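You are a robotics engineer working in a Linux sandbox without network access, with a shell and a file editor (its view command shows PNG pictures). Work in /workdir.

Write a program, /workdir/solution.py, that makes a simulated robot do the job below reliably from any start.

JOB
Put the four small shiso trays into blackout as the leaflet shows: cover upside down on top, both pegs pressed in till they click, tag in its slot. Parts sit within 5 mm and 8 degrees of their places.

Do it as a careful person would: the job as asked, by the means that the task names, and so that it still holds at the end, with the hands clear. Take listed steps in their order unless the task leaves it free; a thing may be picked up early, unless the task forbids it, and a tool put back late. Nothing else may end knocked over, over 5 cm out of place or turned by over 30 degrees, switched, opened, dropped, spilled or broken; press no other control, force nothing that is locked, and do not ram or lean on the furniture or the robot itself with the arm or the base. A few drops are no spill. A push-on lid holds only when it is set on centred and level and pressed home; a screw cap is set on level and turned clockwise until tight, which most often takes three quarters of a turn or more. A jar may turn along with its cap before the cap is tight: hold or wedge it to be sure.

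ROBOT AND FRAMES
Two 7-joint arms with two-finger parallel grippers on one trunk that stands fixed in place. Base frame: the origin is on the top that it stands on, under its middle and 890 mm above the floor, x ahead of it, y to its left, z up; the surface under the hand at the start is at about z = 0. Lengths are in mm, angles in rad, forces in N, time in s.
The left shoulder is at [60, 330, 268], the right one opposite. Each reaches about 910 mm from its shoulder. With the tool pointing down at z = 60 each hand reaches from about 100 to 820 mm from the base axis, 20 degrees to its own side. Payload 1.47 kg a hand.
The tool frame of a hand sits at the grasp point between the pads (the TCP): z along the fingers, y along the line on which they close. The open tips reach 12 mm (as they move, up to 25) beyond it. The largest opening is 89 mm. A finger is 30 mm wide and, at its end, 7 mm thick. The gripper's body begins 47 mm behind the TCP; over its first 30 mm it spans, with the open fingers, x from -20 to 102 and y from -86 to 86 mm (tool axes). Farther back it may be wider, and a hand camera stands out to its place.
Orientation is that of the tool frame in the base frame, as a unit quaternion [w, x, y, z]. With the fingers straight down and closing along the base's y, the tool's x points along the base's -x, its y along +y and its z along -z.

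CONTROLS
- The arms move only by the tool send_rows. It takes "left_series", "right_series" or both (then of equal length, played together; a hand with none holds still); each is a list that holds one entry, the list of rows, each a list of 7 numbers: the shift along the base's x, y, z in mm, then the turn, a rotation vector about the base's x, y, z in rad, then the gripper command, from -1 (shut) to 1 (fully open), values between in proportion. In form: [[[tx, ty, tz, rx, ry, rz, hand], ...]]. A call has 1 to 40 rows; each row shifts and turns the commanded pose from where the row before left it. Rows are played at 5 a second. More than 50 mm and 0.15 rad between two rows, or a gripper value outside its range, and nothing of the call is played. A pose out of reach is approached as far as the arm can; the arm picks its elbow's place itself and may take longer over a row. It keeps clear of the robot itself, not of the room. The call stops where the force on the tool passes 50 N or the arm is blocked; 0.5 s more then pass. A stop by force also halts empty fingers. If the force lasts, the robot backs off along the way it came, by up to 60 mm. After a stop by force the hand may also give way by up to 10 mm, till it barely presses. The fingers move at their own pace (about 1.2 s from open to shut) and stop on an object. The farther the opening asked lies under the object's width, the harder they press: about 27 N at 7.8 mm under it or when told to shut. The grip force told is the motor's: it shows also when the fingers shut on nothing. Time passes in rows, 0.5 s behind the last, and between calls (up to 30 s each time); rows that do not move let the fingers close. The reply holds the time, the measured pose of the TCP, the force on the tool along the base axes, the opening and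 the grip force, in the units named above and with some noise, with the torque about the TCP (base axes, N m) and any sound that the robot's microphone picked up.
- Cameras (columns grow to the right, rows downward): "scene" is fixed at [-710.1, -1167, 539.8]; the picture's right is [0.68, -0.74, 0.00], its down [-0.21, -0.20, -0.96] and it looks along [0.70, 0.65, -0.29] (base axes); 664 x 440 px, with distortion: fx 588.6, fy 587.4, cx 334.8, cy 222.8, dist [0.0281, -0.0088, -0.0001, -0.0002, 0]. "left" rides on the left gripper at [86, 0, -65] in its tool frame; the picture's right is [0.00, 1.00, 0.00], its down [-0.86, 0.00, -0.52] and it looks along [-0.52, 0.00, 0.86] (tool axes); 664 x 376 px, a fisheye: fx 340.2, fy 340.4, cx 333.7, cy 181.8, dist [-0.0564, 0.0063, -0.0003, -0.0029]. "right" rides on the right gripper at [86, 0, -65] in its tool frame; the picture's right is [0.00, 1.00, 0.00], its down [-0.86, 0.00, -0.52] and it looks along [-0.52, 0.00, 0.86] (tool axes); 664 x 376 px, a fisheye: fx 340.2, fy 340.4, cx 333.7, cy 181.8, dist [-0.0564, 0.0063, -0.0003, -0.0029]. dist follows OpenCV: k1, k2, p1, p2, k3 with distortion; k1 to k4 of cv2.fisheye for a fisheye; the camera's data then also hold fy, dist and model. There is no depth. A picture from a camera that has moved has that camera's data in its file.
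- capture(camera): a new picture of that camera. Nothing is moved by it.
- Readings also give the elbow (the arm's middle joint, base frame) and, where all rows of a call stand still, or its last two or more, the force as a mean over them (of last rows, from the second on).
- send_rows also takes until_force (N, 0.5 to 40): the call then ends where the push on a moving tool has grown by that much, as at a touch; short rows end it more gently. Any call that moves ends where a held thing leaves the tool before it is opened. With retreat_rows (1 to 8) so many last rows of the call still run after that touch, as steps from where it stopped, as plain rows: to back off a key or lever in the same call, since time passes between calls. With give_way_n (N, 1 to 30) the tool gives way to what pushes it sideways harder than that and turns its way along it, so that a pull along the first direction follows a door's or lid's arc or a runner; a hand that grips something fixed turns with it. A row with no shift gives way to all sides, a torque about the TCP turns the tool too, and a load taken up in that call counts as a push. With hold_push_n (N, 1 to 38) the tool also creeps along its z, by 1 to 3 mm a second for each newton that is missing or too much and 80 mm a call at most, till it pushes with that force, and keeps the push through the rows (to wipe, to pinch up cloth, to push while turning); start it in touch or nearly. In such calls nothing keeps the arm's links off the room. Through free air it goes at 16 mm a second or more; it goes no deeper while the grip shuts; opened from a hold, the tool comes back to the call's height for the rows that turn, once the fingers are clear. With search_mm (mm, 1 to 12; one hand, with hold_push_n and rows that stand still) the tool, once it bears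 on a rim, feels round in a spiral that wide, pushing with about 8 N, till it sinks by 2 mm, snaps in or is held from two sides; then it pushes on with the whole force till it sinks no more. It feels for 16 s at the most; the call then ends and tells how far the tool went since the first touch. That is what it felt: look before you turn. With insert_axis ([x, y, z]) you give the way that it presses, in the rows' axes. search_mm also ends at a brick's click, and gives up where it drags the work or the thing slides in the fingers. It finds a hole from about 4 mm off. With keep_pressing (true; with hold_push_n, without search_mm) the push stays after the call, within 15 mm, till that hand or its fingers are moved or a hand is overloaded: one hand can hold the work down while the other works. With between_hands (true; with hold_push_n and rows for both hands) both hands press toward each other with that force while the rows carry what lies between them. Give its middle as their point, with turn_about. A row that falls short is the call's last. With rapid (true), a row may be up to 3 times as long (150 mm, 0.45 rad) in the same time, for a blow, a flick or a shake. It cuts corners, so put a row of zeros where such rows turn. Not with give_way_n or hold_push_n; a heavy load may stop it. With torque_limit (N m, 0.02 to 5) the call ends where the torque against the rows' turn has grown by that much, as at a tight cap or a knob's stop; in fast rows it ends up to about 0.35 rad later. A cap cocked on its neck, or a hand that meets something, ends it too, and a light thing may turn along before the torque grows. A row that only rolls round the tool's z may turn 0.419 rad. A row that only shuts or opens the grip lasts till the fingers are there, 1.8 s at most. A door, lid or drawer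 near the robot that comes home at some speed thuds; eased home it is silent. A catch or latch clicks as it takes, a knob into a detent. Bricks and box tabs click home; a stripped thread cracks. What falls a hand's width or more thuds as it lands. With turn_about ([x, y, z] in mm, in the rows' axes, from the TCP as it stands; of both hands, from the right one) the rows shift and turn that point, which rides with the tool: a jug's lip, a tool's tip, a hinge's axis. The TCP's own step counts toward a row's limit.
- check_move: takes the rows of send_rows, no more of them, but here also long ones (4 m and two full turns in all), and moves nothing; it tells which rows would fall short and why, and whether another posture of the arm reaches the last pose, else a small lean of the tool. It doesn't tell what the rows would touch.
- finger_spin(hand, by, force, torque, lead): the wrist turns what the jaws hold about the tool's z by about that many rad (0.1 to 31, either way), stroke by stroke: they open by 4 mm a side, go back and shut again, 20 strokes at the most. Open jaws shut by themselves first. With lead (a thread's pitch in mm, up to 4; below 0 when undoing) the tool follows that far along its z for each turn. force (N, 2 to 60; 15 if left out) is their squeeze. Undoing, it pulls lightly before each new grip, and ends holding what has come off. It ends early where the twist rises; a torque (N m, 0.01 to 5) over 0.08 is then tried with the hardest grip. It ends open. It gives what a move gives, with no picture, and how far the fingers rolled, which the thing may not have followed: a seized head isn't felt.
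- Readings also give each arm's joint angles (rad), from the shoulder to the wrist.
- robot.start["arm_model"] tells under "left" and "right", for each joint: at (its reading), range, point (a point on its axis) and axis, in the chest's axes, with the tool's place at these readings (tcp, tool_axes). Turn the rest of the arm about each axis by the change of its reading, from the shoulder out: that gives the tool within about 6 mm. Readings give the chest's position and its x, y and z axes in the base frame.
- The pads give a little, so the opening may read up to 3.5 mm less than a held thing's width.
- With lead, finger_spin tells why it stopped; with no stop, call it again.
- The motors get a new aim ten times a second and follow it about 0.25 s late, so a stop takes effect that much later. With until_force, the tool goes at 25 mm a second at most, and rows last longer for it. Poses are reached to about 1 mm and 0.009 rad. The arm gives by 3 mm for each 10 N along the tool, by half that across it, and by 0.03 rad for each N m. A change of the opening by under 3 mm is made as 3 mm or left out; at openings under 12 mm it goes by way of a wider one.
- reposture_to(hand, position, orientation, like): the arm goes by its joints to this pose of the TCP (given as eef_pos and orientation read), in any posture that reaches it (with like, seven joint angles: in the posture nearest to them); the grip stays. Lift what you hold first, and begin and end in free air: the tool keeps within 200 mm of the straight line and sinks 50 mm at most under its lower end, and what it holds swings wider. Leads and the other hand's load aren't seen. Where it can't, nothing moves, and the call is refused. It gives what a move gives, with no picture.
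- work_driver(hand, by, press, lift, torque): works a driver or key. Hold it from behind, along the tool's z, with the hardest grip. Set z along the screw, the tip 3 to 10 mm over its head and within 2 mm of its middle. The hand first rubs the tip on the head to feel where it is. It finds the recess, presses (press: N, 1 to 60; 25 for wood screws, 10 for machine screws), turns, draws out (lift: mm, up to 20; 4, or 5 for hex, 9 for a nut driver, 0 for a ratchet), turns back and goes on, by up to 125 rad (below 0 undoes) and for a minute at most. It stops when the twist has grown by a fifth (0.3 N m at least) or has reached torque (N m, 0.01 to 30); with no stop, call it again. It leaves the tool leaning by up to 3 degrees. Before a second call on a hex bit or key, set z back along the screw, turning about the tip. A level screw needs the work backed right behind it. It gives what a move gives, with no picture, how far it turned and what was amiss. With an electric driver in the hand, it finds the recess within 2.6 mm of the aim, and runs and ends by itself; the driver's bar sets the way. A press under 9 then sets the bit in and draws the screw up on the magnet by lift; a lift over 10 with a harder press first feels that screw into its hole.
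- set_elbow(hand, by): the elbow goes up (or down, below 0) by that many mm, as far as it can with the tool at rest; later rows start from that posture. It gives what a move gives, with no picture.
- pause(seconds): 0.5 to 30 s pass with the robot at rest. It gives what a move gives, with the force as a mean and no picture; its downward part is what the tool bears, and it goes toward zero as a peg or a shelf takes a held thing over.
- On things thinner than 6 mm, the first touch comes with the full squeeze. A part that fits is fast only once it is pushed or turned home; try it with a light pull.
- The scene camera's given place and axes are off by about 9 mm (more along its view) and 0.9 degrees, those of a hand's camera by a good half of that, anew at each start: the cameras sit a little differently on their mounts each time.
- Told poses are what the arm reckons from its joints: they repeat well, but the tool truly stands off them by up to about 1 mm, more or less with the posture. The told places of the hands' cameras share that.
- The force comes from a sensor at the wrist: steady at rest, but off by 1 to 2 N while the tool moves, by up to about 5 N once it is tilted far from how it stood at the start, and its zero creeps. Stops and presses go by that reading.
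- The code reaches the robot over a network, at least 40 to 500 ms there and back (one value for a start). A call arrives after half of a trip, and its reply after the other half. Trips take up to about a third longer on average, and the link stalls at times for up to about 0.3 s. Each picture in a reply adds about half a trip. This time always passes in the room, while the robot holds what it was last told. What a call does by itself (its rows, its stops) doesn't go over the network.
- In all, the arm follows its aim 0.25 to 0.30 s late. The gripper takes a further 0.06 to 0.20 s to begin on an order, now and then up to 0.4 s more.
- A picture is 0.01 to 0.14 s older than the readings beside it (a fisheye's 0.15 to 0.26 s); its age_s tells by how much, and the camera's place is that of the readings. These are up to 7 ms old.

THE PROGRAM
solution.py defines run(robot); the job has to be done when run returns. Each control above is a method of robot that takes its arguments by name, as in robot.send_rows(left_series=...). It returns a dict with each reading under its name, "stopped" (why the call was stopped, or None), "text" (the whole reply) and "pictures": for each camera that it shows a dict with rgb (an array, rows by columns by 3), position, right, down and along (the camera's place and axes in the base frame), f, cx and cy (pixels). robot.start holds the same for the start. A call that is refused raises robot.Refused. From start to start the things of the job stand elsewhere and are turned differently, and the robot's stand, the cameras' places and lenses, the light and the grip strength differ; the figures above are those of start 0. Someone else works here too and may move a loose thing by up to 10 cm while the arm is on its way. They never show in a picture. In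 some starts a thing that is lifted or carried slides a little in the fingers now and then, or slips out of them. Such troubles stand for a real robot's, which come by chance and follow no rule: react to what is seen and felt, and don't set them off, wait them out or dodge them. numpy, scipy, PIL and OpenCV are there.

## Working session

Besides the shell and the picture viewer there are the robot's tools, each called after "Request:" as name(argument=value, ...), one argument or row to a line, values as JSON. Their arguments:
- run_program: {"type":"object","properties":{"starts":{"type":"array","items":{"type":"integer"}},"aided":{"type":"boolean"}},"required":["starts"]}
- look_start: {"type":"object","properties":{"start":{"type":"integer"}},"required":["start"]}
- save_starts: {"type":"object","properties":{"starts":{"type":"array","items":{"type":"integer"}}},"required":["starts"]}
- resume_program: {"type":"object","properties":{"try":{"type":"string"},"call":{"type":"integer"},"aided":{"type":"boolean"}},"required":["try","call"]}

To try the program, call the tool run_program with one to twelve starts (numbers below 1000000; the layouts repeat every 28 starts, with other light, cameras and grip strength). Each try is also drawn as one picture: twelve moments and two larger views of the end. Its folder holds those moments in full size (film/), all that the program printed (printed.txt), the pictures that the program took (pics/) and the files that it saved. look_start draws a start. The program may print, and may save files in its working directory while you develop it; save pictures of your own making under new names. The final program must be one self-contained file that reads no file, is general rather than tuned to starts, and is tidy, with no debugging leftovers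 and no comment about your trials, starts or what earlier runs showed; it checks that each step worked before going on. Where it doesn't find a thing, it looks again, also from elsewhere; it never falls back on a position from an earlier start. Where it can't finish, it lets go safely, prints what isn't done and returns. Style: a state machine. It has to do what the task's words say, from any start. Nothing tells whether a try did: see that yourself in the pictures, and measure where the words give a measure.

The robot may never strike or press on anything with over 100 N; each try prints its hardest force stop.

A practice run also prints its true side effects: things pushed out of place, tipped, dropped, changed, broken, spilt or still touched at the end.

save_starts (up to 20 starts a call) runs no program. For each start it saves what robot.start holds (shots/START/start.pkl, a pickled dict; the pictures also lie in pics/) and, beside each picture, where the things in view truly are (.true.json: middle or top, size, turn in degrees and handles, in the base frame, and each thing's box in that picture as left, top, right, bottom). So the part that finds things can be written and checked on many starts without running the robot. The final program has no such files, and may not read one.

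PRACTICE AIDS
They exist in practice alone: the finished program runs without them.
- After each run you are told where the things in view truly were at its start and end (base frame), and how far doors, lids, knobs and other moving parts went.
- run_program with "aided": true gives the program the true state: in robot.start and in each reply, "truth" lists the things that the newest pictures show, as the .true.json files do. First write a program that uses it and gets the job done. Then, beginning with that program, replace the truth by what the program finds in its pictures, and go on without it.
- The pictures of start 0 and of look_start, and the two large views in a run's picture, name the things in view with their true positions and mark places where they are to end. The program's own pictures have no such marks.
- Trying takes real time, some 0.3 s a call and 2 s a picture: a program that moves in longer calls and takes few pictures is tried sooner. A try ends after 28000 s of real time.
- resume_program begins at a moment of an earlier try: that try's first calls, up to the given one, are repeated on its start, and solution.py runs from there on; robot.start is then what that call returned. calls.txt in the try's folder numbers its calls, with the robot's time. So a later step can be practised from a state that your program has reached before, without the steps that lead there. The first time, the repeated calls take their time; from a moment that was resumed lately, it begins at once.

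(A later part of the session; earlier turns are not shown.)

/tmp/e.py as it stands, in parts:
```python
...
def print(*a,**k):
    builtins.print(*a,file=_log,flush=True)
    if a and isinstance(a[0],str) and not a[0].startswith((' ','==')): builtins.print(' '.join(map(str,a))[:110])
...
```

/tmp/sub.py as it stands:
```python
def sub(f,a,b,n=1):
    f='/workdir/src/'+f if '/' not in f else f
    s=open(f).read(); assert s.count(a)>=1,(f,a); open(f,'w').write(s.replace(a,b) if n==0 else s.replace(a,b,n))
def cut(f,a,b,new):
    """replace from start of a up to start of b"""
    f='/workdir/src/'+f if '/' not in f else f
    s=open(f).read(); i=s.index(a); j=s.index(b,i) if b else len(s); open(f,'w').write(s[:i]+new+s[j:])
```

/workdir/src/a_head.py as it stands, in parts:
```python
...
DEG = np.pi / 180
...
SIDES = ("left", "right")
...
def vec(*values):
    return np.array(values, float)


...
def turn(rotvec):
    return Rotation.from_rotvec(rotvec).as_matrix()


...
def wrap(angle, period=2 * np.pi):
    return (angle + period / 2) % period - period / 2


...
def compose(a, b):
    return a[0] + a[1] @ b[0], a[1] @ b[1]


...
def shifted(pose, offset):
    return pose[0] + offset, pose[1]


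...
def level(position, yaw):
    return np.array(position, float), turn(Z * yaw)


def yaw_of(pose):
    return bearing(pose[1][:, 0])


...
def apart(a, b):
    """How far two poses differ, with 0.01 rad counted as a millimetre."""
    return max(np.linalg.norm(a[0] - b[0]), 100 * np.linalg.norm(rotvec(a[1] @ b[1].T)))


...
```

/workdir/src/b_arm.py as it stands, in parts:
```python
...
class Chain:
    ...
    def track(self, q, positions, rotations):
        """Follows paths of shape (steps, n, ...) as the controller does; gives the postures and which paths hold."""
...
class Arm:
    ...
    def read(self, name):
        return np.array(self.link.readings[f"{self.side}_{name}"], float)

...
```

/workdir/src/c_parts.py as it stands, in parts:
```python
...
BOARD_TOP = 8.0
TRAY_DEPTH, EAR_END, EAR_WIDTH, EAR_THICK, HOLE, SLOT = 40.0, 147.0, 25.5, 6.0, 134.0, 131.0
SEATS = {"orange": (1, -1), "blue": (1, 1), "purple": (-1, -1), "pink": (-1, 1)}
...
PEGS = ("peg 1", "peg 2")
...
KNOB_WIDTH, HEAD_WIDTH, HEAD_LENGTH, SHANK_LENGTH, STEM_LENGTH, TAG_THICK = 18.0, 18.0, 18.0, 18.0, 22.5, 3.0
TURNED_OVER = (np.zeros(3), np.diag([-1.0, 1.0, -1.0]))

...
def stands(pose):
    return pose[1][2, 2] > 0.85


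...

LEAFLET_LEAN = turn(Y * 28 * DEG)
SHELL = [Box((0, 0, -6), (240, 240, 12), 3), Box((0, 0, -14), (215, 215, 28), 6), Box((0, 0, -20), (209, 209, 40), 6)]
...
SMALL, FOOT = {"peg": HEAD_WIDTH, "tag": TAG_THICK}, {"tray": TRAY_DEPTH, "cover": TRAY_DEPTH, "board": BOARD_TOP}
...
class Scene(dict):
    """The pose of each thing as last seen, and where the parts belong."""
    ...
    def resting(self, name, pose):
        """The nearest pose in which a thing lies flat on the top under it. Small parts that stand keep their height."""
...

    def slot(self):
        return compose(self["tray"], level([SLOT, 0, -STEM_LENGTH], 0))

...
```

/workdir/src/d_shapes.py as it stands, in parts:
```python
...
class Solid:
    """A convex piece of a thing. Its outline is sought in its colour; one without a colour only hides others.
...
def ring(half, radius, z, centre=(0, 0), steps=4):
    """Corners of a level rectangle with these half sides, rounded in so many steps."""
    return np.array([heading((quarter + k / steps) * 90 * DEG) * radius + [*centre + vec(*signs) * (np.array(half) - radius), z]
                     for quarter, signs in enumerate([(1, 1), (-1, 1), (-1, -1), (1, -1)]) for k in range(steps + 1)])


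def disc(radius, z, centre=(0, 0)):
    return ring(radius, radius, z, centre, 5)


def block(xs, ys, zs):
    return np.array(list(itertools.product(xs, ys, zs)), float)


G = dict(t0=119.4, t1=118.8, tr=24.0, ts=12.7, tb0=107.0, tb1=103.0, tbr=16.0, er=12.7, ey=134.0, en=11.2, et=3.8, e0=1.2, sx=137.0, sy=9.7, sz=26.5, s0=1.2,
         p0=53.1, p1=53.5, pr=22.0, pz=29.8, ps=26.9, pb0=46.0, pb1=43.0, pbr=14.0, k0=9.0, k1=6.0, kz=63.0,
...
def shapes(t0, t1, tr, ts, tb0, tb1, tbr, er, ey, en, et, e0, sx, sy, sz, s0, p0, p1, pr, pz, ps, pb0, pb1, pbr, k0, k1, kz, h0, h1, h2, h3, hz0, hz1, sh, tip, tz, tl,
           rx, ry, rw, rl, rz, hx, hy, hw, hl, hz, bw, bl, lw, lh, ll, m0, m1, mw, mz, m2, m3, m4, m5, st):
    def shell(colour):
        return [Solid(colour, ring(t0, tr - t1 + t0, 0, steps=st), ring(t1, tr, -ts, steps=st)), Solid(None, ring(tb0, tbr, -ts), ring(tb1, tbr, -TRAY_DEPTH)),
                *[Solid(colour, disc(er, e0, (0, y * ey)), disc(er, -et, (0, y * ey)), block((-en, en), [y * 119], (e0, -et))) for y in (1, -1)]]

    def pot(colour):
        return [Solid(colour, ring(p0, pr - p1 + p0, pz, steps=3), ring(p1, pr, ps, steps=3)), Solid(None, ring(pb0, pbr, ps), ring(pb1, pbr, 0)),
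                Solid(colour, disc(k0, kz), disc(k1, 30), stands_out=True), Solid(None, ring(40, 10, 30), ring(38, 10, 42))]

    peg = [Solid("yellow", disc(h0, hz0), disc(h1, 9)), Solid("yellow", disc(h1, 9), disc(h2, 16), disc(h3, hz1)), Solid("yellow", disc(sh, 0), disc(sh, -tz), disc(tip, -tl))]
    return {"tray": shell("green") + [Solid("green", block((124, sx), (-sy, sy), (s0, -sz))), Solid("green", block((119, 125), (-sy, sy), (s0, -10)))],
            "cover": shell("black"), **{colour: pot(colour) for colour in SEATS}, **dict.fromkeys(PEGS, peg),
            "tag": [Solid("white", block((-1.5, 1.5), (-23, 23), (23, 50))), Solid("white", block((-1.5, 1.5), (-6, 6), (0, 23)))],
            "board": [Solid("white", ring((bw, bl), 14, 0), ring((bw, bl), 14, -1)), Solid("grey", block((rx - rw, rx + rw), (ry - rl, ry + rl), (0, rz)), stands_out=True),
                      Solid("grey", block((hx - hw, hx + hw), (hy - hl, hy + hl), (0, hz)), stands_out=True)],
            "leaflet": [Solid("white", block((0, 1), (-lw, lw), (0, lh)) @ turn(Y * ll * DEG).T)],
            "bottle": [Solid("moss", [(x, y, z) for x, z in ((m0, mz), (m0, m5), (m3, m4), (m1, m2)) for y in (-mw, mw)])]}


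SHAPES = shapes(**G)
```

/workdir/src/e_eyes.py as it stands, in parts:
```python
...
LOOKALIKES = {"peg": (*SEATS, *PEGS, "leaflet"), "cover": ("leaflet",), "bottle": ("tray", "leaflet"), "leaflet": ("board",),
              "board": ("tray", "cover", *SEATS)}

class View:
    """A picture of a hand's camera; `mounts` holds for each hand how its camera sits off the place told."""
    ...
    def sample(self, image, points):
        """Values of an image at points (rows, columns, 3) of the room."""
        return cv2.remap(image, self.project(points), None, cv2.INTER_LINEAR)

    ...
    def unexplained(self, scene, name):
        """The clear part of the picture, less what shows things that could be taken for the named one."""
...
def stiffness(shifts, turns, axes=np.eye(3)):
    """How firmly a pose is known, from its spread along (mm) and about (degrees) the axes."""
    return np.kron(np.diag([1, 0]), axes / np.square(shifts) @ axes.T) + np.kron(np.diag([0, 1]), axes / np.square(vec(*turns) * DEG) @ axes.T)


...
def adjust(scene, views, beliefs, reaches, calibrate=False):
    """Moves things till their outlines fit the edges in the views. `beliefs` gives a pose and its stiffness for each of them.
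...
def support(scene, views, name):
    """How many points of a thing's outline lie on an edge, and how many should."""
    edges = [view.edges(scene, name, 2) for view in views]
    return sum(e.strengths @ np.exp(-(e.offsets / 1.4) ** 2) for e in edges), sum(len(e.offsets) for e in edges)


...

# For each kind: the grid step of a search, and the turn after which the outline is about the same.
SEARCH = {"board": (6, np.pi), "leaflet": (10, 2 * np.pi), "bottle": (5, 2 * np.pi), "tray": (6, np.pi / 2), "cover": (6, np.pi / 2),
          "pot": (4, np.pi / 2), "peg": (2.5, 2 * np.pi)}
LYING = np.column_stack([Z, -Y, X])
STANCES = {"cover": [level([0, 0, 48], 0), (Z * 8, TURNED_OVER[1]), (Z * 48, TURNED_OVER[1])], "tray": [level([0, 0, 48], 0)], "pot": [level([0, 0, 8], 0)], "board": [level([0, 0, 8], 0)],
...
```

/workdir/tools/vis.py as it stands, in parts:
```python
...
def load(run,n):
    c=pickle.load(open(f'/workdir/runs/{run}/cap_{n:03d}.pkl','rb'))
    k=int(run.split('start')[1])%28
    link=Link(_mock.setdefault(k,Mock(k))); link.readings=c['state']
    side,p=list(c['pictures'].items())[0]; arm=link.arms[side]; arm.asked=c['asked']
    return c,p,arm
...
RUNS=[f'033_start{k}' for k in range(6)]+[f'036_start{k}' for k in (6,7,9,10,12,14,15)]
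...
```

View /workdir/view/m.png

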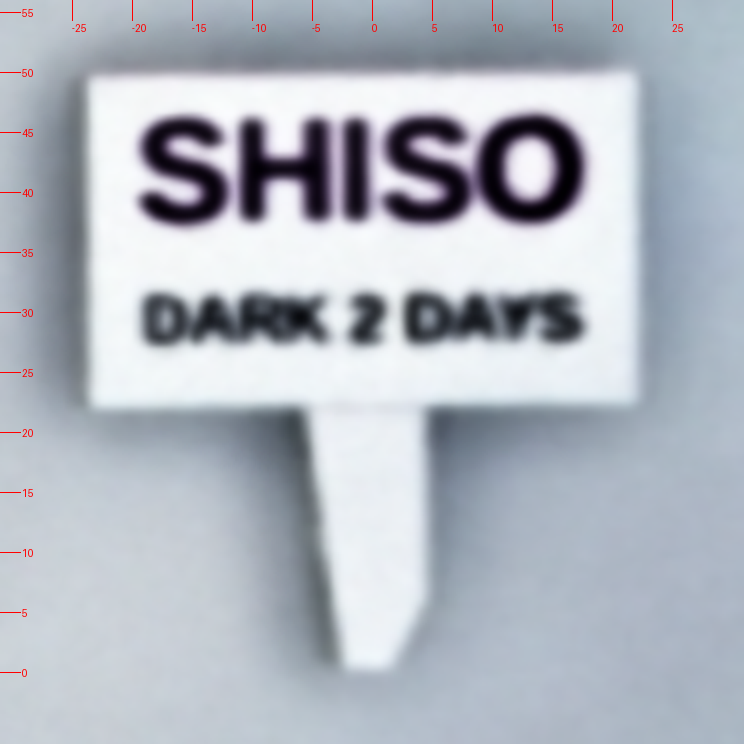

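```bash
cd /workdir && python3 - <<'E'
exec(open('/tmp/sub.py').read())
cut('d_shapes.py','G = dict(',None,'''def shell(colour):
    """The watering tray or the cover: skirt, tub and two ears."""
    return [Solid(colour, ring(119.4, 24.6, 0, steps=3), ring(118.8, 24, -12.7, steps=3)), Solid(None, ring(107, 16, -12.7), ring(103, 16, -TRAY_DEPTH)),
            *[Solid(colour, disc(12.7, 1.2, (0, end * HOLE)), disc(12.7, -3.8, (0, end * HOLE)), block((-11.2, 11.2), [end * 119], (1.2, -3.8)))
              for end in (1, -1)]]


def pot(colour):
    """A small tray: rim, tub, knob and seedlings."""
    return [Solid(colour, ring(53.1, 21.6, 29.8, steps=3), ring(53.5, 22, 26.9, steps=3)), Solid(None, ring(46, 14, 26.9), ring(43, 14, 0)),
            Solid(colour, disc(9, 63), disc(6, 30), stands_out=True), Solid(None, ring(40, 10, 30), ring(38, 10, 42))]


def lettering():
    """The print on either face of the tag's plate, ten pixels to a millimetre, without the plate's rim."""
    plate = np.ones((240, 420), np.float32)
    words = [("S", 24, 96), ("H", 108, 181), ("I", 195, 213), ("S", 228, 300), ("O", 305, 394), ("DARK", 27, 180), ("2", 197, 228), ("DAYS", 244, 392)]
    for k, (word, left, right) in enumerate(words):
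        top, bottom = (17, 104) if k < 5 else (165, 207)
        ink = cv2.putText(np.zeros((120, 400), np.uint8), word, (10, 100), cv2.FONT_HERSHEY_SIMPLEX, 3, 255, 13)
        x, y, width, height = cv2.boundingRect(ink)
        plate[top:bottom, left:right] -= cv2.resize(ink[y:y + height, x:x + width], (right - left, bottom - top)) / 255
    return plate


LETTERING, PLATE_MIDDLE = lettering(), vec(TAG_THICK / 2, 0, 36)
SHAPES = {
    "tray": shell("green") + [Solid("green", block((124, 137), (-9.7, 9.7), (1.2, -26.5))), Solid("green", block((119, 125), (-9.7, 9.7), (1.2, -10)))],
    "cover": shell("black"),
    **{colour: pot(colour) for colour in SEATS},
    **dict.fromkeys(PEGS, [Solid("yellow", disc(8.9, -0.2), disc(7.8, 9)), Solid("yellow", disc(7.8, 9), disc(8.9, 16), disc(8.1, 18.2)),
                           Solid("yellow", disc(3.7, 0), disc(3.7, -12.5), disc(1.5, -17.4))]),
    "tag": [Solid("white", block((-1.5, 1.5), (-23, 23), (22, 50))), Solid(None, block((-1.5, 1.5), (-5, 5), (0, 22)))],
    "board": [Solid("white", ring((160.3, 460.3), 14, 0), ring((160.3, 460.3), 14, -1)),
              Solid("grey", block((-150, -126.4), (235, 335), (0, 20.5)), stands_out=True),
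              Solid("grey", block((-145.3, -131.3), (389.7, 410.5), (0, 26.3)), stands_out=True)],
    "leaflet": [Solid("white", block((0, 1), (-211, 211), (0, 304)) @ LEAFLET_LEAN.T)],
    "bottle": [Solid("moss", [(x, y, z) for x, z in ((-33.6, 208), (-33.6, 228.3), (37, 225), (48, 190)) for y in (-11.4, 11.4)])]}
''')
sub('c_parts.py','turn(Y * 28 * DEG)','turn(Y * 28.3 * DEG)')
sub('c_parts.py','''    def slot(self):''','''    def holder(self):
        """The pose of the tag in the board's holder."""
        return compose(self["board"], level([-138.3, 400, 4], 0))

    def slot(self):''')
cut('e_eyes.py','# For each kind: the grid step',None,'''def find_print(view, image, pose, half, step, turns):
    """The best match of the tag's print in the plane of its upper face, `half` mm around a pose and turned by one of the angles."""
    model = cv2.GaussianBlur(cv2.resize(LETTERING, None, fx=0.1 / step, fy=0.1 / step, interpolation=cv2.INTER_AREA), None, 0.6 / step)
    pad, middle, best = int(half / step), pose[0] + pose[1] @ PLATE_MIDDLE, (-1, pose)
    downs, rights = ((np.arange(-pad, n + pad) - (n - 1) / 2) * step for n in model.shape)
    for angle in turns:
        axes = pose[1] @ turn(X * angle)
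        flat = view.sample(image, middle - downs[:, None, None] * axes[:, 2] + rights[:, None] * axes[:, 1])
        _, score, _, (right, down) = cv2.minMaxLoc(cv2.matchTemplate(flat, model, cv2.TM_CCOEFF_NORMED))
        if score > best[0]:
            best = score, (middle + axes @ (vec(0, right - pad, pad - down) * step - PLATE_MIDDLE), axes)
    return best


# For each kind: the grid step of a search, and the turn after which the outline is about the same.
SEARCH = {"board": (6, np.pi), "leaflet": (10, 2 * np.pi), "bottle": (5, 2 * np.pi), "tray": (6, np.pi / 2), "cover": (6, np.pi / 2),
          "pot": (4, np.pi / 2), "peg": (2.5, 2 * np.pi)}
# The ways in which a kind may lie or stand, the usual one first.
STANCES = {"board": [level([0, 0, 8], 0)], "leaflet": [level([0, 0, 0], 0)], "bottle": [level([0, 0, 0], 0)], "tray": [level([0, 0, 48], 0)],
           "cover": [level([0, 0, 48], 0), (Z * 8, TURNED_OVER[1]), (Z * 48, TURNED_OVER[1])], "pot": [level([0, 0, 8], 0), level([0, 0, 45], 0)],
           "peg": [(Z * 17, LYING), level([0, 0, 29], 0), (Z * 26, TURNED_OVER[1]), level([0, 0, 58], 0), (Z * 97, LYING), (Z * 106, TURNED_OVER[1])]}
TABLE = vec(330, 0), vec(330, 850)
WIDE, NARROW = (12, 7, 4, 2.5, 2), (4, 2.5, 2)
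# The least merit of a sighting that is believed, for each kind, and of one that needs no second thought.
FAIR, GOOD = {"board": 0.35, "leaflet": 0.4, "bottle": 0.2, "tray": 0.45, "cover": 0.45, "pot": 0.45, "peg": 0.5, "tag": 0.5}, 0.7
Sighting = collections.namedtuple("Sighting", "pose hits count")


def merit(sighting):
    return sighting.hits / (sighting.count + 8)


def worth(sighting):
    return 1.5 * sighting.hits - 0.5 * sighting.count


class Eyes:
    """Finds the things in the pictures of the hands' cameras and keeps the scene up to date."""

    def __init__(self, link, scene):
        self.link, self.scene = link, scene
        self.mounts = dict.fromkeys(SIDES, level([0, 0, 0], 0))

    def picture(self, arm):
        self.link.rest()
        return View(self.link.robot.capture(camera=arm.side)["pictures"][arm.side], arm, self.mounts)

    def fit(self, name, views, pose, firmness, reaches):
        trial = Scene(self.scene, **{name: pose})
        adjust(trial, views, {name: (pose, firmness)}, reaches)
        return Sighting(trial[name], *support(trial, views, name))

    def flat(self, name, pose):
        """The stiffness of a thing that lies flat."""
        if kind(name) in SMALL:
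            return stiffness((8, 8, 4), (1, 1, 1)) if stands(pose) else stiffness((8, 8, 0.5), (0.15, 0.15, 24))
        return stiffness((8, 8, 0.5), (0.15, 0.15, 4))

    def sight(self, name, views, pose, reaches=WIDE):
        """Fits a thing near a pose: as lying flat or, if that fits much better, as tilted."""
        if name == "tag":
            return self.sight_tag(views, pose)
        rest = self.scene.resting(name, pose)
        flat = self.fit(name, views, rest, self.flat(name, rest), reaches)
        if merit(flat) > 0.8 or kind(name) not in ("pot", "cover", "peg"):
            return flat
        lean = 15 if kind(name) == "peg" else 5
        tilted = self.fit(name, views, pose if apart(pose, rest) > 3 else flat.pose, stiffness((8, 8, 5), (lean,) * 3), reaches)
        return tilted if merit(tilted) > 1.1 * merit(flat) + 0.02 else flat

    def sight_tag(self, views, pose, half=12.0, turns=np.arange(-16, 17, 4) * DEG):
        """An upright tag shows its edge against the block that it stands in; a lying one is known by its print."""
        if stands(pose):
            seen = self.fit("tag", views, pose, stiffness((1, 0.3, 0.3), (0.3, 1, 1), pose[1]), NARROW)
            return Sighting(pose, min(seen.hits, 20) * 5, 92 if seen.count > 12 else 0)
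        found = [Sighting(pose, 0, 0)]
        for view in views:
            if view.sample(view.clear, (pose[0] + pose[1] @ PLATE_MIDDLE)[None, None]) > 0.99 or half > 50:
                image = view.rgb[..., 1] * view.unexplained(self.scene, "tag") + self.link.rng.normal(0, 0.005, view.clear.shape).astype(np.float32)
                _, (position, axes) = find_print(view, image, pose, half, 1.0, turns)
                rest = self.scene.resting("tag", (position, axes))
                ray = position + axes @ PLATE_MIDDLE - view.pose[0]
                rest = self.scene.resting("tag", shifted((position, axes), ray * (rest[0][2] - position[2]) / ray[2]))
                score, best = find_print(view, image, rest, 3, 0.25, np.arange(-6, 6.1) * DEG)
                found.append(Sighting(best, 100 * score, 92))
        return max(found, key=merit)

    def search(self, name, views, centre=TABLE[0], half=TABLE[1]):
        """The best sighting of a thing within a region, given by its middle and half sides."""
        others = Scene({other: pose for other, pose in self.scene.items() if other != name})
        found = [Sighting(None, 0, 100)]
        if name == "tag":
            found += [self.sight_tag(views, pose) for pose in (others.holder(), others.slot())]
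            for view, z in itertools.product(views, (BOARD_TOP, BOARD_TOP + 2 * TRAY_DEPTH)):
                eye, axes = view.pose
                found.append(self.sight_tag([view], (eye + axes[:, 2] * (z - eye[2]) / axes[2, 2], LYING), 0.6 * (eye[2] - z), np.arange(0, 360, 8) * DEG))
            return max(found, key=merit)
        for stance in STANCES[kind(name)]:
            for pose in peaks(others, views, name, stance, centre, half, 4 if kind(name) in ("peg", "board", "bottle") else 2):
                rest = others.resting(name, pose)
                first = self.fit(name, views, rest, self.flat(name, rest), WIDE[:3])
                turns = np.arange(0, 2 * np.pi - 0.1, SEARCH[kind(name)][1]) if kind(name) != "pot" and merit(first) > 0.25 else [0]
                found += [self.sight(name, views, (first.pose[0], turn(Z * angle) @ first.pose[1]), WIDE[1:]) for angle in turns]
            if max(map(merit, found)) > GOOD + 0.05:
                break
        return max(found, key=worth)

    def accept(self, name, sighting):
        """Enters a sighting in the scene if it is believable, and tells whether it is."""
        if merit(sighting) < FAIR[kind(name)]:
            return False
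        self.scene[name] = sighting.pose
        return True

    def follow(self, name, view, least):
        """Follows a thing if at least so many points of its outline are in view; tells whether it has kept track."""
        seen = self.sight(name, [view], self.scene[name])
        if seen.count < least:
            return True
        if merit(seen) < GOOD and kind(name) not in ("board", "leaflet", "bottle"):
            other = self.search(name, [view], self.scene[name][0][:2], (130, 130))
            seen = other if worth(other) > worth(seen) + 5 else seen
        return self.accept(name, seen)

    def follow_held(self, name, view, axes):
        """Measures how a part lies between fingers with these axes."""
        if name != "tag":
            seen = self.fit(name, [view], self.scene[name], stiffness((2, 0.7, 2), (1.5, 6, 1.5), axes), WIDE)
            if merit(seen) > FAIR[kind(name)]:
                self.scene[name] = seen.pose

    def calibrate(self, views):
        """Fits the cameras' mounts together with the large things that are known."""
        beliefs = {name: (pose, stiffness((8, 8, 3), (3, 3, 8)) if apart(pose, self.scene.resting(name, pose)) > 2.5 else self.flat(name, pose))
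                   for name, pose in self.scene.items() if name in ("board", "tray", "cover", *SEATS)}
        adjust(self.scene, views, beliefs, WIDE, calibrate=True)
''')
sub('e_eyes.py','"board": ("tray", "cover", *SEATS)}','"board": ("tray", "cover", *SEATS), "tag": ("leaflet",)}')
sub('c_parts.py','''TURNED_OVER = (np.zeros(3), np.diag([-1.0, 1.0, -1.0]))''','''TURNED_OVER, LYING = (np.zeros(3), np.diag([-1.0, 1.0, -1.0])), np.column_stack([Z, -Y, X])''')
sub('f_plans.py','np.column_stack([Z, -Y, X])','LYING')
E
cat > /tmp/b1.py <<'E'
exec(open('/workdir/tools/vis.py').read())
import sys
TRUE_NAME={'tray':'watering','cover':'cover','tag':'crop tag','board':'board','pot':'shiso','peg':'rim peg','leaflet':'leaflet','bottle':'bottle'}
MID={'pot':31.5,'tag':25,'cover':-20}
def err(name,pose,truths):
    k=kind(name); c=[t for t in truths if TRUE_NAME[k] in t['name'] and 'trigger' not in t['name']]
    if not c or k in('leaflet','bottle'): return None
    mid=pose[0]+pose[1]@{'tray':vec(9,0,-20),'board':vec(0,0,0)}.get(k,Z*MID.get(k,0))
    t=min(c,key=lambda t:np.linalg.norm(t['centre']-mid)); d=mid-t['centre']
    if k=='board': d[2]=0
    tilt=np.arccos(np.clip(pose[1][2,2],-1,1))/DEG
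    dy=0 if k=='peg' else wrap(yaw_of(pose)/DEG-t['yaw'],90) if abs(pose[1][2,2])>.7 else 0
    return d,dy,min(tilt,180-tilt)-min(t['tilt'],180-t['tilt'])
rows=[]
for run in RUNS[int(sys.argv[1])::2]:
    sc,m=pickle.load(open(f'/tmp/found_{run}.pkl','rb'))
    for f in sorted(glob.glob(f'/workdir/runs/{run}/cap_*.pkl'))[14:]:
        n=int(f[-7:-4]); c,p,arm=load(run,n)
        v=View(p,arm,m); s=Scene(c['prior']); s.update({k:sc[k] for k in('board','leaflet','bottle')}); e=Eyes(arm.link,s); e.mounts=m
        if stands(s['tag']) and s['tag'][0][2]<15 and not c['held']: s['tag']=s.holder()
        order=[c['held']]*bool(c['held'])+[x for x in list(c['names'])+list(s) if x!=c['held']]
        for name in dict.fromkeys(order):
            t=time.time(); old=s[name]
            if name==c['held']:
                e.follow_held(name,v,arm.pose[1]); seen=Sighting(s[name],*support(s,[v],name)); ok=True
            else:
                seen=e.sight(name,[v],s[name]); ok=e.follow(name,v,15 if name in c['names'] else 60)
            rows.append(dict(run=run,n=n,name=name,named=name in c['names'],held=name==c['held'],merit=merit(seen),count=seen.count,ok=ok,err=err(name,s[name],c['truth']),moved=np.linalg.norm(s[name][0]-old[0]),t=time.time()-t,pose=s[name],scene=dict(s),dist=np.linalg.norm(v.pose[0]-old[0])))
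pickle.dump(rows,open(f'/tmp/rows{sys.argv[1]}.pkl','wb'))
E
(python3 /tmp/b1.py 0 > /tmp/o0.txt 2>&1 &) ; time python3 /tmp/b1.py 1 > /tmp/o1.txt 2>&1; while pgrep -f b1.py >/dev/null; do sleep 2; done; cat /tmp/o0.txt /tmp/o1.txt
cat > /tmp/b2.py <<'E'
import pickle,numpy as np,collections
np.set_printoptions(suppress=True,precision=2,linewidth=200)
rows=pickle.load(open('/tmp/rows0.pkl','rb'))+pickle.load(open('/tmp/rows1.pkl','rb'))
kind=lambda n:'pot' if n in('orange','blue','pink','purple') else n.split()[0]
g=collections.defaultdict(list)
for r in rows:
    if r['count']>=(15 if r['named'] else 60) or r['held']: g[kind(r['name']),'held' if r['held'] else 'named' if r['named'] else 'other'].append(r)
for k,v in sorted(g.items()):
    m=np.array([r['merit'] for r in v]); E=[r['err'] for r in v if r['err'] and r['ok']]
    d=np.array([[np.linalg.norm(e[0][:2]),abs(e[0][2]),abs(e[1]),abs(e[2])] for e in E]) if E else np.zeros((1,4))
    print(k,len(v),'lost',sum(not r['ok'] for r in v),'merit',np.percentile(m,[2,10,50]),'xy',np.percentile(d[:,0],[50,90,99]),'z',np.percentile(d[:,1],[50,95]),'yaw',np.percentile(d[:,2],[95]),'tilt',np.percentile(d[:,3],[95]),'t %.2f'%np.mean([r['t'] for r in v]))
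print('unseen named',collections.Counter(kind(r['name']) for r in rows if r['named'] and r['count']<15))
E
python3 /tmp/b2.py
```

```text
('board', 'named') 1 lost 0 merit [0.68 0.68 0.68] xy [1.18 1.18 1.18] z [0. 0.] yaw [0.15] tilt [0.11] t 0.04
('board', 'other') 315 lost 16 merit [0.27 0.42 0.62] xy [1.22 2.84 5.85] z [0. 0.] yaw [0.48] tilt [0.26] t 0.04
('bottle', 'other') 1 lost 0 merit [0.72 0.72 0.72] xy [0. 0. 0.] z [0. 0.] yaw [0.] tilt [0.] t 0.02
('cover', 'named') 123 lost 16 merit [0.31 0.37 0.68] xy [ 1.41  7.86 10.42] z [1.71 3.73] yaw [1.53] tilt [1.96] t 0.35
('cover', 'other') 138 lost 3 merit [0.19 0.54 0.72] xy [ 1.68  7.72 34.27] z [1.43 4.1 ] yaw [1.68] tilt [2.84] t 0.32
('leaflet', 'other') 113 lost 12 merit [0.28 0.4  0.63] xy [0. 0. 0.] z [0. 0.] yaw [0.] tilt [0.] t 0.03
('peg', 'held') 25 lost 0 merit [0.3  0.69 0.76] xy [1.37 2.86 3.24] z [0.81 2.55] yaw [0.] tilt [3.59] t 0.02
('peg', 'named') 156 lost 5 merit [0.11 0.29 0.8 ] xy [ 1.98  4.77 11.32] z [2.45 8.17] yaw [0.] tilt [3.27] t 0.15
('peg', 'other') 9 lost 0 merit [0.15 0.16 0.2 ] xy [1.47 2.28 2.79] z [0.38 0.6 ] yaw [0.] tilt [1.2] t 0.22
('pot', 'held') 59 lost 0 merit [0.65 0.79 0.83] xy [0.61 1.13 1.57] z [2.26 3.69] yaw [0.49] tilt [0.92] t 0.02
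('pot', 'named') 185 lost 0 merit [0.41 0.62 0.72] xy [0.68 1.62 2.03] z [2.72 4.35] yaw [0.58] tilt [0.51] t 0.12
('pot', 'other') 78 lost 0 merit [0.62 0.72 0.81] xy [0.92 1.73 3.76] z [1.65 4.37] yaw [0.75] tilt [0.33] t 0.06
('tag', 'held') 7 lost 0 merit [0.   0.   0.14] xy [0.65 1.45 1.75] z [0.65 7.17] yaw [0.38] tilt [1.9] t 0.00
('tag', 'named') 53 lost 25 merit [0.  0.  0.3] xy [  0.99  35.44 549.43] z [ 0.97 72.45] yaw [0.24] tilt [0.13] t 0.29
('tag', 'other') 120 lost 21 merit [0.17 0.31 0.87] xy [  0.71   2.37 440.26] z [ 2.17 29.54] yaw [0.35] tilt [90.] t 0.20
('tray', 'named') 229 lost 7 merit [0.39 0.63 0.84] xy [0.82 1.57 3.8 ] z [2.22 3.66] yaw [0.64] tilt [0.16] t 0.06
('tray', 'other') 94 lost 4 merit [0.16 0.68 0.82] xy [1.2  2.09 4.1 ] z [2.25 3.55] yaw [0.63] tilt [0.11] t 0.06
unseen named Counter({'peg': 8, 'tag': 7, 'tray': 4})
real	2m31.921s
user	2m29.117s
sys	0m1.329s
```

```bash
cd /workdir && cat > /tmp/b3.py <<'E'
exec(open('/tmp/b2.py').read().split('g=collections')[0])
import sys
for k in ('tray','pot','cover','peg'):
    for mode in ('held','named'):
        by=collections.defaultdict(list)
        for r in rows:
            if kind(r['name'])==k and r['err'] and r['ok'] and r['count']>40 and (r['held'] if mode=='held' else r['named'] and not r['held']): by[r['run']].append(r['err'][0][2])
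        if by: print(k,mode,'dz',np.array([np.median(v) for v in by.values()]).round(1))
for k in sys.argv[1:]:
    print(k)
    for r in rows:
        if kind(r['name'])==k and r['named'] and r['err'] and (not r['ok'] or np.linalg.norm(r['err'][0][:2])>3.5 or r['count']<15) and not (r['run']=='033_start4' and r['n']>55):
            print('  ',r['run'],r['n'],'H' if r['held'] else '','ok' if r['ok'] else 'LOST',f"m {r['merit']:.2f} n {r['count']} d {r['dist']:.0f}",r['err'][0].round(1),f"{r['err'][2]:.1f}",r['pose'][0].round(),r['pose'][1][2,2].round(2))
E
python3 /tmp/b3.py cover peg tray
```

```text
tray named dz [-3.9 -2.9 -1.9 -1.5 -2.4 -1.7 -2.1 -2.5 -3.  -3.  -1.2  0.4 -3.2]
pot held dz [-3.4 -3.  -1.7 -1.  -2.  -1.3 -2.4 -3.  -3.  -2.1 -0.9  0.4 -3.5]
pot named dz [-4.1 -3.6 -2.  -2.2 -2.6 -2.1 -2.7 -3.1 -3.8 -3.4 -1.8  0.1 -4.2]
cover named dz [-3.1 -2.3 -1.  -1.1 -1.5 -0.6 -1.3 -1.4 -2.5 -2.7 -0.5  0.5 -2.6]
peg held dz [-2.3 -1.4 -0.9 -0.5 -0.9 -0.6  1.7 -1.5 -0.7 -2.2  0.8  0.4 -0.4]
peg named dz [-3.4  1.6  2.2  1.1  1.2  1.1 -0.1 -2.2  4.2  0.2  1.4  1.8 -2.7]
cover
   033_start0 32  ok m 0.63 n 124 d 326 [-5.7 -5.1 -3.4] 0.0 [ 329. -196.   45.] -1.0
   033_start0 41  LOST m 0.23 n 138 d 272 [ 41.2 -52.4   1.2] -14.0 [ 335. -191.   48.] -1.0
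   033_start0 43  LOST m 0.39 n 77 d 153 [-0.8  0.4 -0.2] -14.0 [ 293. -139.   47.] -1.0
   033_start0 45  LOST m 0.35 n 77 d 154 [ 0.  -0.7 -0.2] -14.0 [ 294. -140.   47.] -1.0
   033_start0 47  LOST m 0.38 n 79 d 153 [ 0.3 -0.3 -0. ] -14.0 [ 294. -139.   47.] -1.0
   033_start0 49  LOST m 0.35 n 77 d 153 [ 0.5 -0.4 -0.2] -14.0 [ 295. -139.   47.] -1.0
   033_start0 50  ok m 0.57 n 218 d 327 [ 4.8  0.4 -4.2] -2.0 [ 300. -143.   43.] -0.98
   033_start0 51  LOST m 0.36 n 78 d 154 [-0.7  0.1 -0.4] -14.0 [ 293. -139.   47.] -1.0
   033_start0 52  ok m 0.58 n 223 d 327 [ 3.6  0.1 -4.4] -1.8 [ 299. -143.   43.] -0.98
   033_start0 53  LOST m 0.24 n 90 d 154 [-0.4  0.1  0.1] -14.0 [ 294. -139.   47.] -1.0
   033_start0 55  LOST m 0.33 n 84 d 155 [-0.4 -0.1 -0. ] -14.0 [ 294. -139.   47.] -1.0
   033_start0 57  LOST m 0.38 n 80 d 153 [-1.   0.5 -0.1] -14.0 [ 293. -139.   47.] -1.0
   033_start2 33  ok m 0.51 n 130 d 277 [-1.4  8.  -2.9] 0.0 [ 333. -115.   45.] -1.0
   033_start2 47  ok m 0.74 n 113 d 332 [  5.5 -10.1  -2.6] 0.0 [ 340. -133.   45.] -1.0
   033_start4 41  LOST m 0.36 n 104 d 285 [ 0.4  1.5 -0.2] 0.0 [317. -65.  48.] -1.0
   036_start6 30  LOST m 0.42 n 139 d 249 [0. 0. 0.] 0.0 [ 320. -503.   48.] 1.0
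   036_start6 31  ok m 0.40 n 127 d 339 [ 8.8  3.7 -1.5] 0.1 [ 307. -115.   47.] -1.0
   036_start6 49  ok m 0.76 n 105 d 328 [ 1.6 -6.8 -2.7] 3.7 [ 296. -115.   45.] -1.0
   036_start9 36  ok m 0.61 n 74 d 329 [ 2.3 -7.6 -0. ] 0.0 [ 334. -189.   48.] -1.0
   036_start9 45  ok m 0.68 n 120 d 274 [-0.2 -3.5 -1.5] 0.1 [ 329. -184.   46.] -1.0
   036_start12 33  ok m 0.66 n 112 d 331 [ 3.1 -7.1  0. ] 0.0 [ 248. -123.   48.] -1.0
   036_start12 48  ok m 0.71 n 120 d 334 [ 3.1 -8.3 -1.4] 0.1 [ 250. -137.   47.] -1.0
   036_start15 28  LOST m 0.35 n 140 d 249 [0. 0. 0.] 0.0 [ 293. -509.   48.] 1.0
   036_start15 29  ok m 0.41 n 151 d 325 [-0.1  9.1 -1.8] 0.0 [ 327. -165.   46.] -1.0
   036_start15 37  ok m 0.55 n 68 d 247 [-3.9 -2.   2.6] 3.4 [ 335. -176.   51.] -1.0
   036_start15 38  LOST m 0.44 n 93 d 251 [ 0.7 -0.2  0.1] 0.0 [ 338. -174.   48.] -1.0
   033_start1 28  ok m 0.65 n 123 d 239 [-4.9  2.2 -1.5] 0.2 [ 279. -562.   46.] 1.0
   033_start1 44  ok m 0.79 n 132 d 263 [ 0.7 -3.9 -1.2] 0.1 [ 341. -184.   47.] -1.0
   033_start1 45  ok m 0.77 n 110 d 260 [ 0.4 -4.5 -1.2] 0.1 [ 342. -184.   47.] -1.0
   033_start1 50  ok m 0.73 n 102 d 317 [ 4.1 -9.6 -2.1] 0.0 [ 346. -189.   46.] -1.0
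   033_start3 44  ok m 0.64 n 152 d 324 [ 5.1  2.7 -2. ] 6.5 [ 347. -178.   46.] -0.99
   033_start5 31  ok m 0.70 n 137 d 322 [ 2.3  9.5 -2.7] 0.0 [ 311. -199.   45.] -1.0
   033_start5 34  ok m 0.59 n 116 d 278 [ 1.   7.8 -2.9] 0.0 [ 310. -200.   45.] -1.0
   033_start5 35  ok m 0.40 n 104 d 277 [-4.1  1.7  0.4] 2.6 [ 313. -207.   48.] -1.0
   033_start5 47  ok m 0.66 n 129 d 325 [-0.  -8.6 -2.7] 0.1 [ 315. -217.   45.] -1.0
   036_start7 30  LOST m 0.34 n 132 d 243 [ 0.  0. -0.] 0.0 [ 287. -300.   48.] 1.0
   036_start7 31  ok m 0.66 n 70 d 317 [-7.6  4.2 -1. ] 0.0 [252.  58.  47.] -1.0
   036_start7 43  ok m 0.66 n 102 d 288 [-6.9 -1.4 -1.2] 0.0 [263.  59.  47.] -1.0
   036_start10 31  LOST m 0.41 n 140 d 244 [0. 0. 0.] 0.0 [ 379. -572.   48.] 1.0
   036_start10 32  ok m 0.37 n 142 d 320 [-0.8  7.4  0.2] 0.0 [ 353. -173.   48.] -1.0
   036_start10 39  ok m 0.69 n 113 d 280 [ 1.1 -6.6  0.4] 0.0 [ 354. -186.   48.] -1.0
   036_start10 45  ok m 0.67 n 106 d 261 [0.5 3.9 0.5] 0.1 [ 342. -176.   48.] -1.0
   036_start10 51  ok m 0.66 n 165 d 322 [-0.3 -3.9  4.1] 0.9 [ 341. -184.   52.] -1.0
   036_start14 33  LOST m 0.36 n 139 d 259 [-0.2  0.6 -0.4] 0.0 [ 355. -508.   48.] 1.0
   036_start14 38  ok m 0.30 n 120 d 282 [ 0.5  7.8 -2.8] 0.0 [ 339. -122.   45.] -1.0
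peg
   033_start2 34  ok m 0.81 n 56 d 187 [-2.6 -3.   5.3] 0.1 [ 329. -260.   59.] 1.0
   033_start2 47  ok m 0.33 n 4 d 415 [ 0.1 -0.1  0.2] 0.3 [ 332. -257.   54.] 1.0
   033_start4 42  ok m 0.79 n 65 d 184 [-3.6 -0.4  4.7] -3.4 [182. -85.  66.] 1.0
   033_start4 43  ok m 0.83 n 56 d 189 [-3.7 -1.9  5.5] -0.5 [181. -87.  60.] 1.0
   036_start6 37  ok m 0.77 n 64 d 157 [ 3.8 11.4  2. ] -0.4 [182. 126.  19.] 0.01
   036_start6 49  ok m 0.44 n 10 d 395 [-0.4 -0.1 -0. ] -0.6 [424. -74.  54.] 1.0
   036_start9 46  ok m 0.82 n 83 d 145 [0.8 3.7 0.9] -1.9 [343. -43.  63.] 1.0
   036_start9 47  ok m 0.58 n 65 d 191 [ 9.7 -3.7 16.4] 9.1 [352. -51.  70.] 0.99
   036_start12 37  ok m 0.78 n 75 d 160 [-4.5 -0.4  2.9] -0.8 [ 110. -141.   64.] 1.0
   036_start12 38  ok m 0.82 n 59 d 185 [-1.1 -3.7  6.7] -0.7 [ 113. -145.   61.] 1.0
   036_start12 44  ok m 0.83 n 58 d 186 [ 3.7 -0.1  7.8] 0.2 [ 384. -116.   62.] 1.0
   036_start12 48  ok m 0.45 n 7 d 415 [0.4 1.2 0. ] 0.2 [ 380. -115.   54.] 1.0
   036_start15 33  ok m 0.84 n 67 d 178 [-1.  -5.   8.4] -0.7 [ 337. -313.   70.] 1.0
   036_start15 34  ok m 0.82 n 54 d 190 [-2.7 -3.9  7.9] -0.8 [ 334. -312.   62.] 1.0
   036_start15 38  ok m 0.44 n 67 d 191 [-1.5  9.8 -0.9] -40.4 [333. -21.  61.] 1.0
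   036_start15 39  LOST m 0.32 n 71 d 176 [ 0.9 -0.  -0. ] 44.0 [336. -31.  62.] 0.0
   036_start15 40  ok m 0.32 n 30 d 328 [ -1.8  10.4 -31. ] -47.9 [334. -21.  31.] 1.0
   036_start15 41  LOST m 0.27 n 63 d 166 [ 0.3  0.2 -0.2] 42.0 [336. -31.  62.] 0.0
   036_start15 42  LOST m 0.18 n 35 d 189 [ 0.5 -0.4 -0.2] 42.0 [337. -31.  62.] 0.0
   036_start15 44  LOST m 0.13 n 72 d 190 [-0.7  0.1 -0.4] 42.0 [335. -31.  62.] 0.0
   036_start15 45  ok m 0.17 n 83 d 166 [ 17.   17.7 -38.4] -35.9 [353. -13.  24.] 0.98
   036_start15 46  LOST m 0.10 n 29 d 190 [-0.4  0.1  0.1] 42.0 [336. -31.  62.] 0.0
   033_start1 46  ok m 0.57 n 58 d 175 [3.4 1.5 4.9] 0.1 [345. -45.  59.] 1.0
   033_start1 50  ok m 0.33 n 4 d 403 [ 0.9 -0.9 -0.4] 0.2 [ 342. -315.   54.] 1.0
   033_start3 34  ok m 0.81 n 73 d 174 [ 0.8 -4.3  4.2] -1.7 [ 341. -317.   66.] 1.0
   033_start3 35  ok m 0.80 n 64 d 188 [ 1.1 -3.8  5.3] 0.1 [ 341. -318.   64.] 1.0
   033_start3 36  ok m 0.83 n 58 d 182 [ 0.8 -3.5  4.4] 0.1 [ 342. -317.   58.] 1.0
   033_start3 40  ok m 0.84 n 60 d 180 [2.5 3.5 4.7] 0.3 [344. -41.  59.] 1.0
   033_start3 44  ok m 0.68 n 25 d 231 [ 1.7 -3.6  5.9] 0.6 [ 343. -317.   60.] 1.0
   033_start3 44  ok m 0.37 n 10 d 433 [ 0.9 -0.  -0. ] 0.4 [342. -45.  54.] 1.0
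   033_start5 35  ok m 0.80 n 71 d 176 [-0.1 -4.6  5. ] 0.2 [ 307. -348.   67.] 1.0
   033_start5 36  ok m 0.70 n 61 d 181 [-0.7 -5.3  7. ] 0.2 [ 307. -348.   61.] 1.0
   033_start5 42  ok m 0.76 n 88 d 142 [ 0.5  4.7 -0.2] -1.8 [323. -69.  61.] 1.0
   033_start5 43  ok m 0.70 n 61 d 181 [4.8 1.9 4.8] 0.3 [328. -72.  59.] 1.0
   033_start5 47  ok m 0.00 n 0 d 435 [ 0.3 -1.6  0.1] 0.3 [ 308. -344.   54.] 1.0
   033_start5 47  ok m 0.70 n 52 d 232 [-0.2  6.5  9.2] 0.2 [323. -67.  63.] 1.0
   036_start7 36  ok m 0.80 n 56 d 192 [4.4 0.4 6.1] -0.8 [142.  30.  60.] 1.0
   036_start7 41 H ok m 0.00 n 1 d 128 [ 0.  -0.2 -0.6] -3.8 [400.  89. 127.] 1.0
   036_start7 42  ok m 0.80 n 85 d 145 [3.7 4.4 1.4] -3.6 [404.  94.  63.] 1.0
   036_start7 43  ok m 0.84 n 58 d 192 [4.6 0.7 7.7] -0.6 [405.  91.  62.] 1.0
   036_start10 38  ok m 0.82 n 90 d 139 [-0.7  5.8  1.8] -1.5 [340. -39.  64.] 1.0
   036_start10 39  ok m 0.64 n 61 d 186 [-3.2  4.4  8.9] 0.2 [338. -42.  63.] 1.0
   036_start10 44  ok m 0.74 n 89 d 139 [ 0.3 -5.4  2.3] -1.5 [ 341. -319.   64.] 1.0
   036_start10 51  ok m 0.61 n 48 d 231 [-0.6  6.4  9.8] 0.0 [340. -40.  64.] 1.0
   036_start10 51  ok m 0.00 n 0 d 430 [-1.   0.5 -0.1] 0.3 [ 340. -314.   54.] 1.0
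   036_start14 38  ok m 0.78 n 67 d 187 [ 0.  -5.3  7.9] -4.2 [ 337. -268.   70.] 1.0
   036_start14 39  ok m 0.77 n 58 d 200 [ 2.  -3.8  9. ] -0.7 [ 340. -268.   63.] 1.0
tray
   033_start0 41  ok m 0.50 n 22 d 273 [-2.   4.4 -3.2] 0.0 [ 333. -187.   45.] 1.0
   033_start4 51  ok m 0.54 n 10 d 180 [-1.  -0.7 -0.2] 0.0 [317. -67.  48.] 1.0
   033_start4 52  ok m 0.00 n 11 d 177 [-0.   0.5 -0.1] 0.0 [317. -66.  48.] 1.0
   036_start6 35  ok m 0.49 n 83 d 288 [  4.4 -16.4  -1.6] 0.0 [ 293. -110.   46.] 1.0
   036_start6 47  ok m 0.00 n 0 d 249 [-0.4  0.1  0.1] 0.0 [ 294. -110.   48.] 1.0
   036_start9 36  LOST m 0.32 n 125 d 331 [-0.   0.3  0.1] 0.0 [ 340. -180.   48.] 1.0
   036_start9 40  LOST m 0.17 n 23 d 177 [-0.1  0.1 -0.4] 0.0 [ 341. -181.   48.] 1.0
   036_start9 46  LOST m 0.38 n 32 d 274 [-1.7  0.1 -0.4] 0.0 [ 340. -181.   48.] 1.0
   036_start12 33  LOST m 0.35 n 127 d 334 [-0.5  1.5  0. ] 0.0 [ 246. -128.   48.] 1.0
   036_start12 37  LOST m 0.41 n 48 d 275 [ 0.2 -0.5 -0.3] 0.0 [ 247. -129.   48.] 1.0
   036_start15 38  LOST m 0.34 n 59 d 251 [-0.8  0.4 -0.2] 0.0 [ 336. -174.   48.] 1.0
   033_start5 45  ok m 0.66 n 73 d 228 [ 1.5  3.2 -2.9] 0.0 [ 317. -205.   45.] 1.0
   036_start7 36  ok m 0.00 n 0 d 190 [ 1.1 -0.1 -0.1] 0.0 [270.  59.  48.] 1.0
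   036_start10 44  LOST m 0.43 n 41 d 268 [-0.5 -0.4 -0.2] 0.0 [ 341. -180.   48.] 1.0
   036_start10 49  ok m 0.76 n 72 d 215 [-0.8  3.5  0.5] 0.0 [ 340. -176.   49.] 1.0
   036_start10 50  ok m 0.80 n 66 d 215 [-0.7  3.8  0.6] 0.0 [ 340. -176.   49.] 1.0
```

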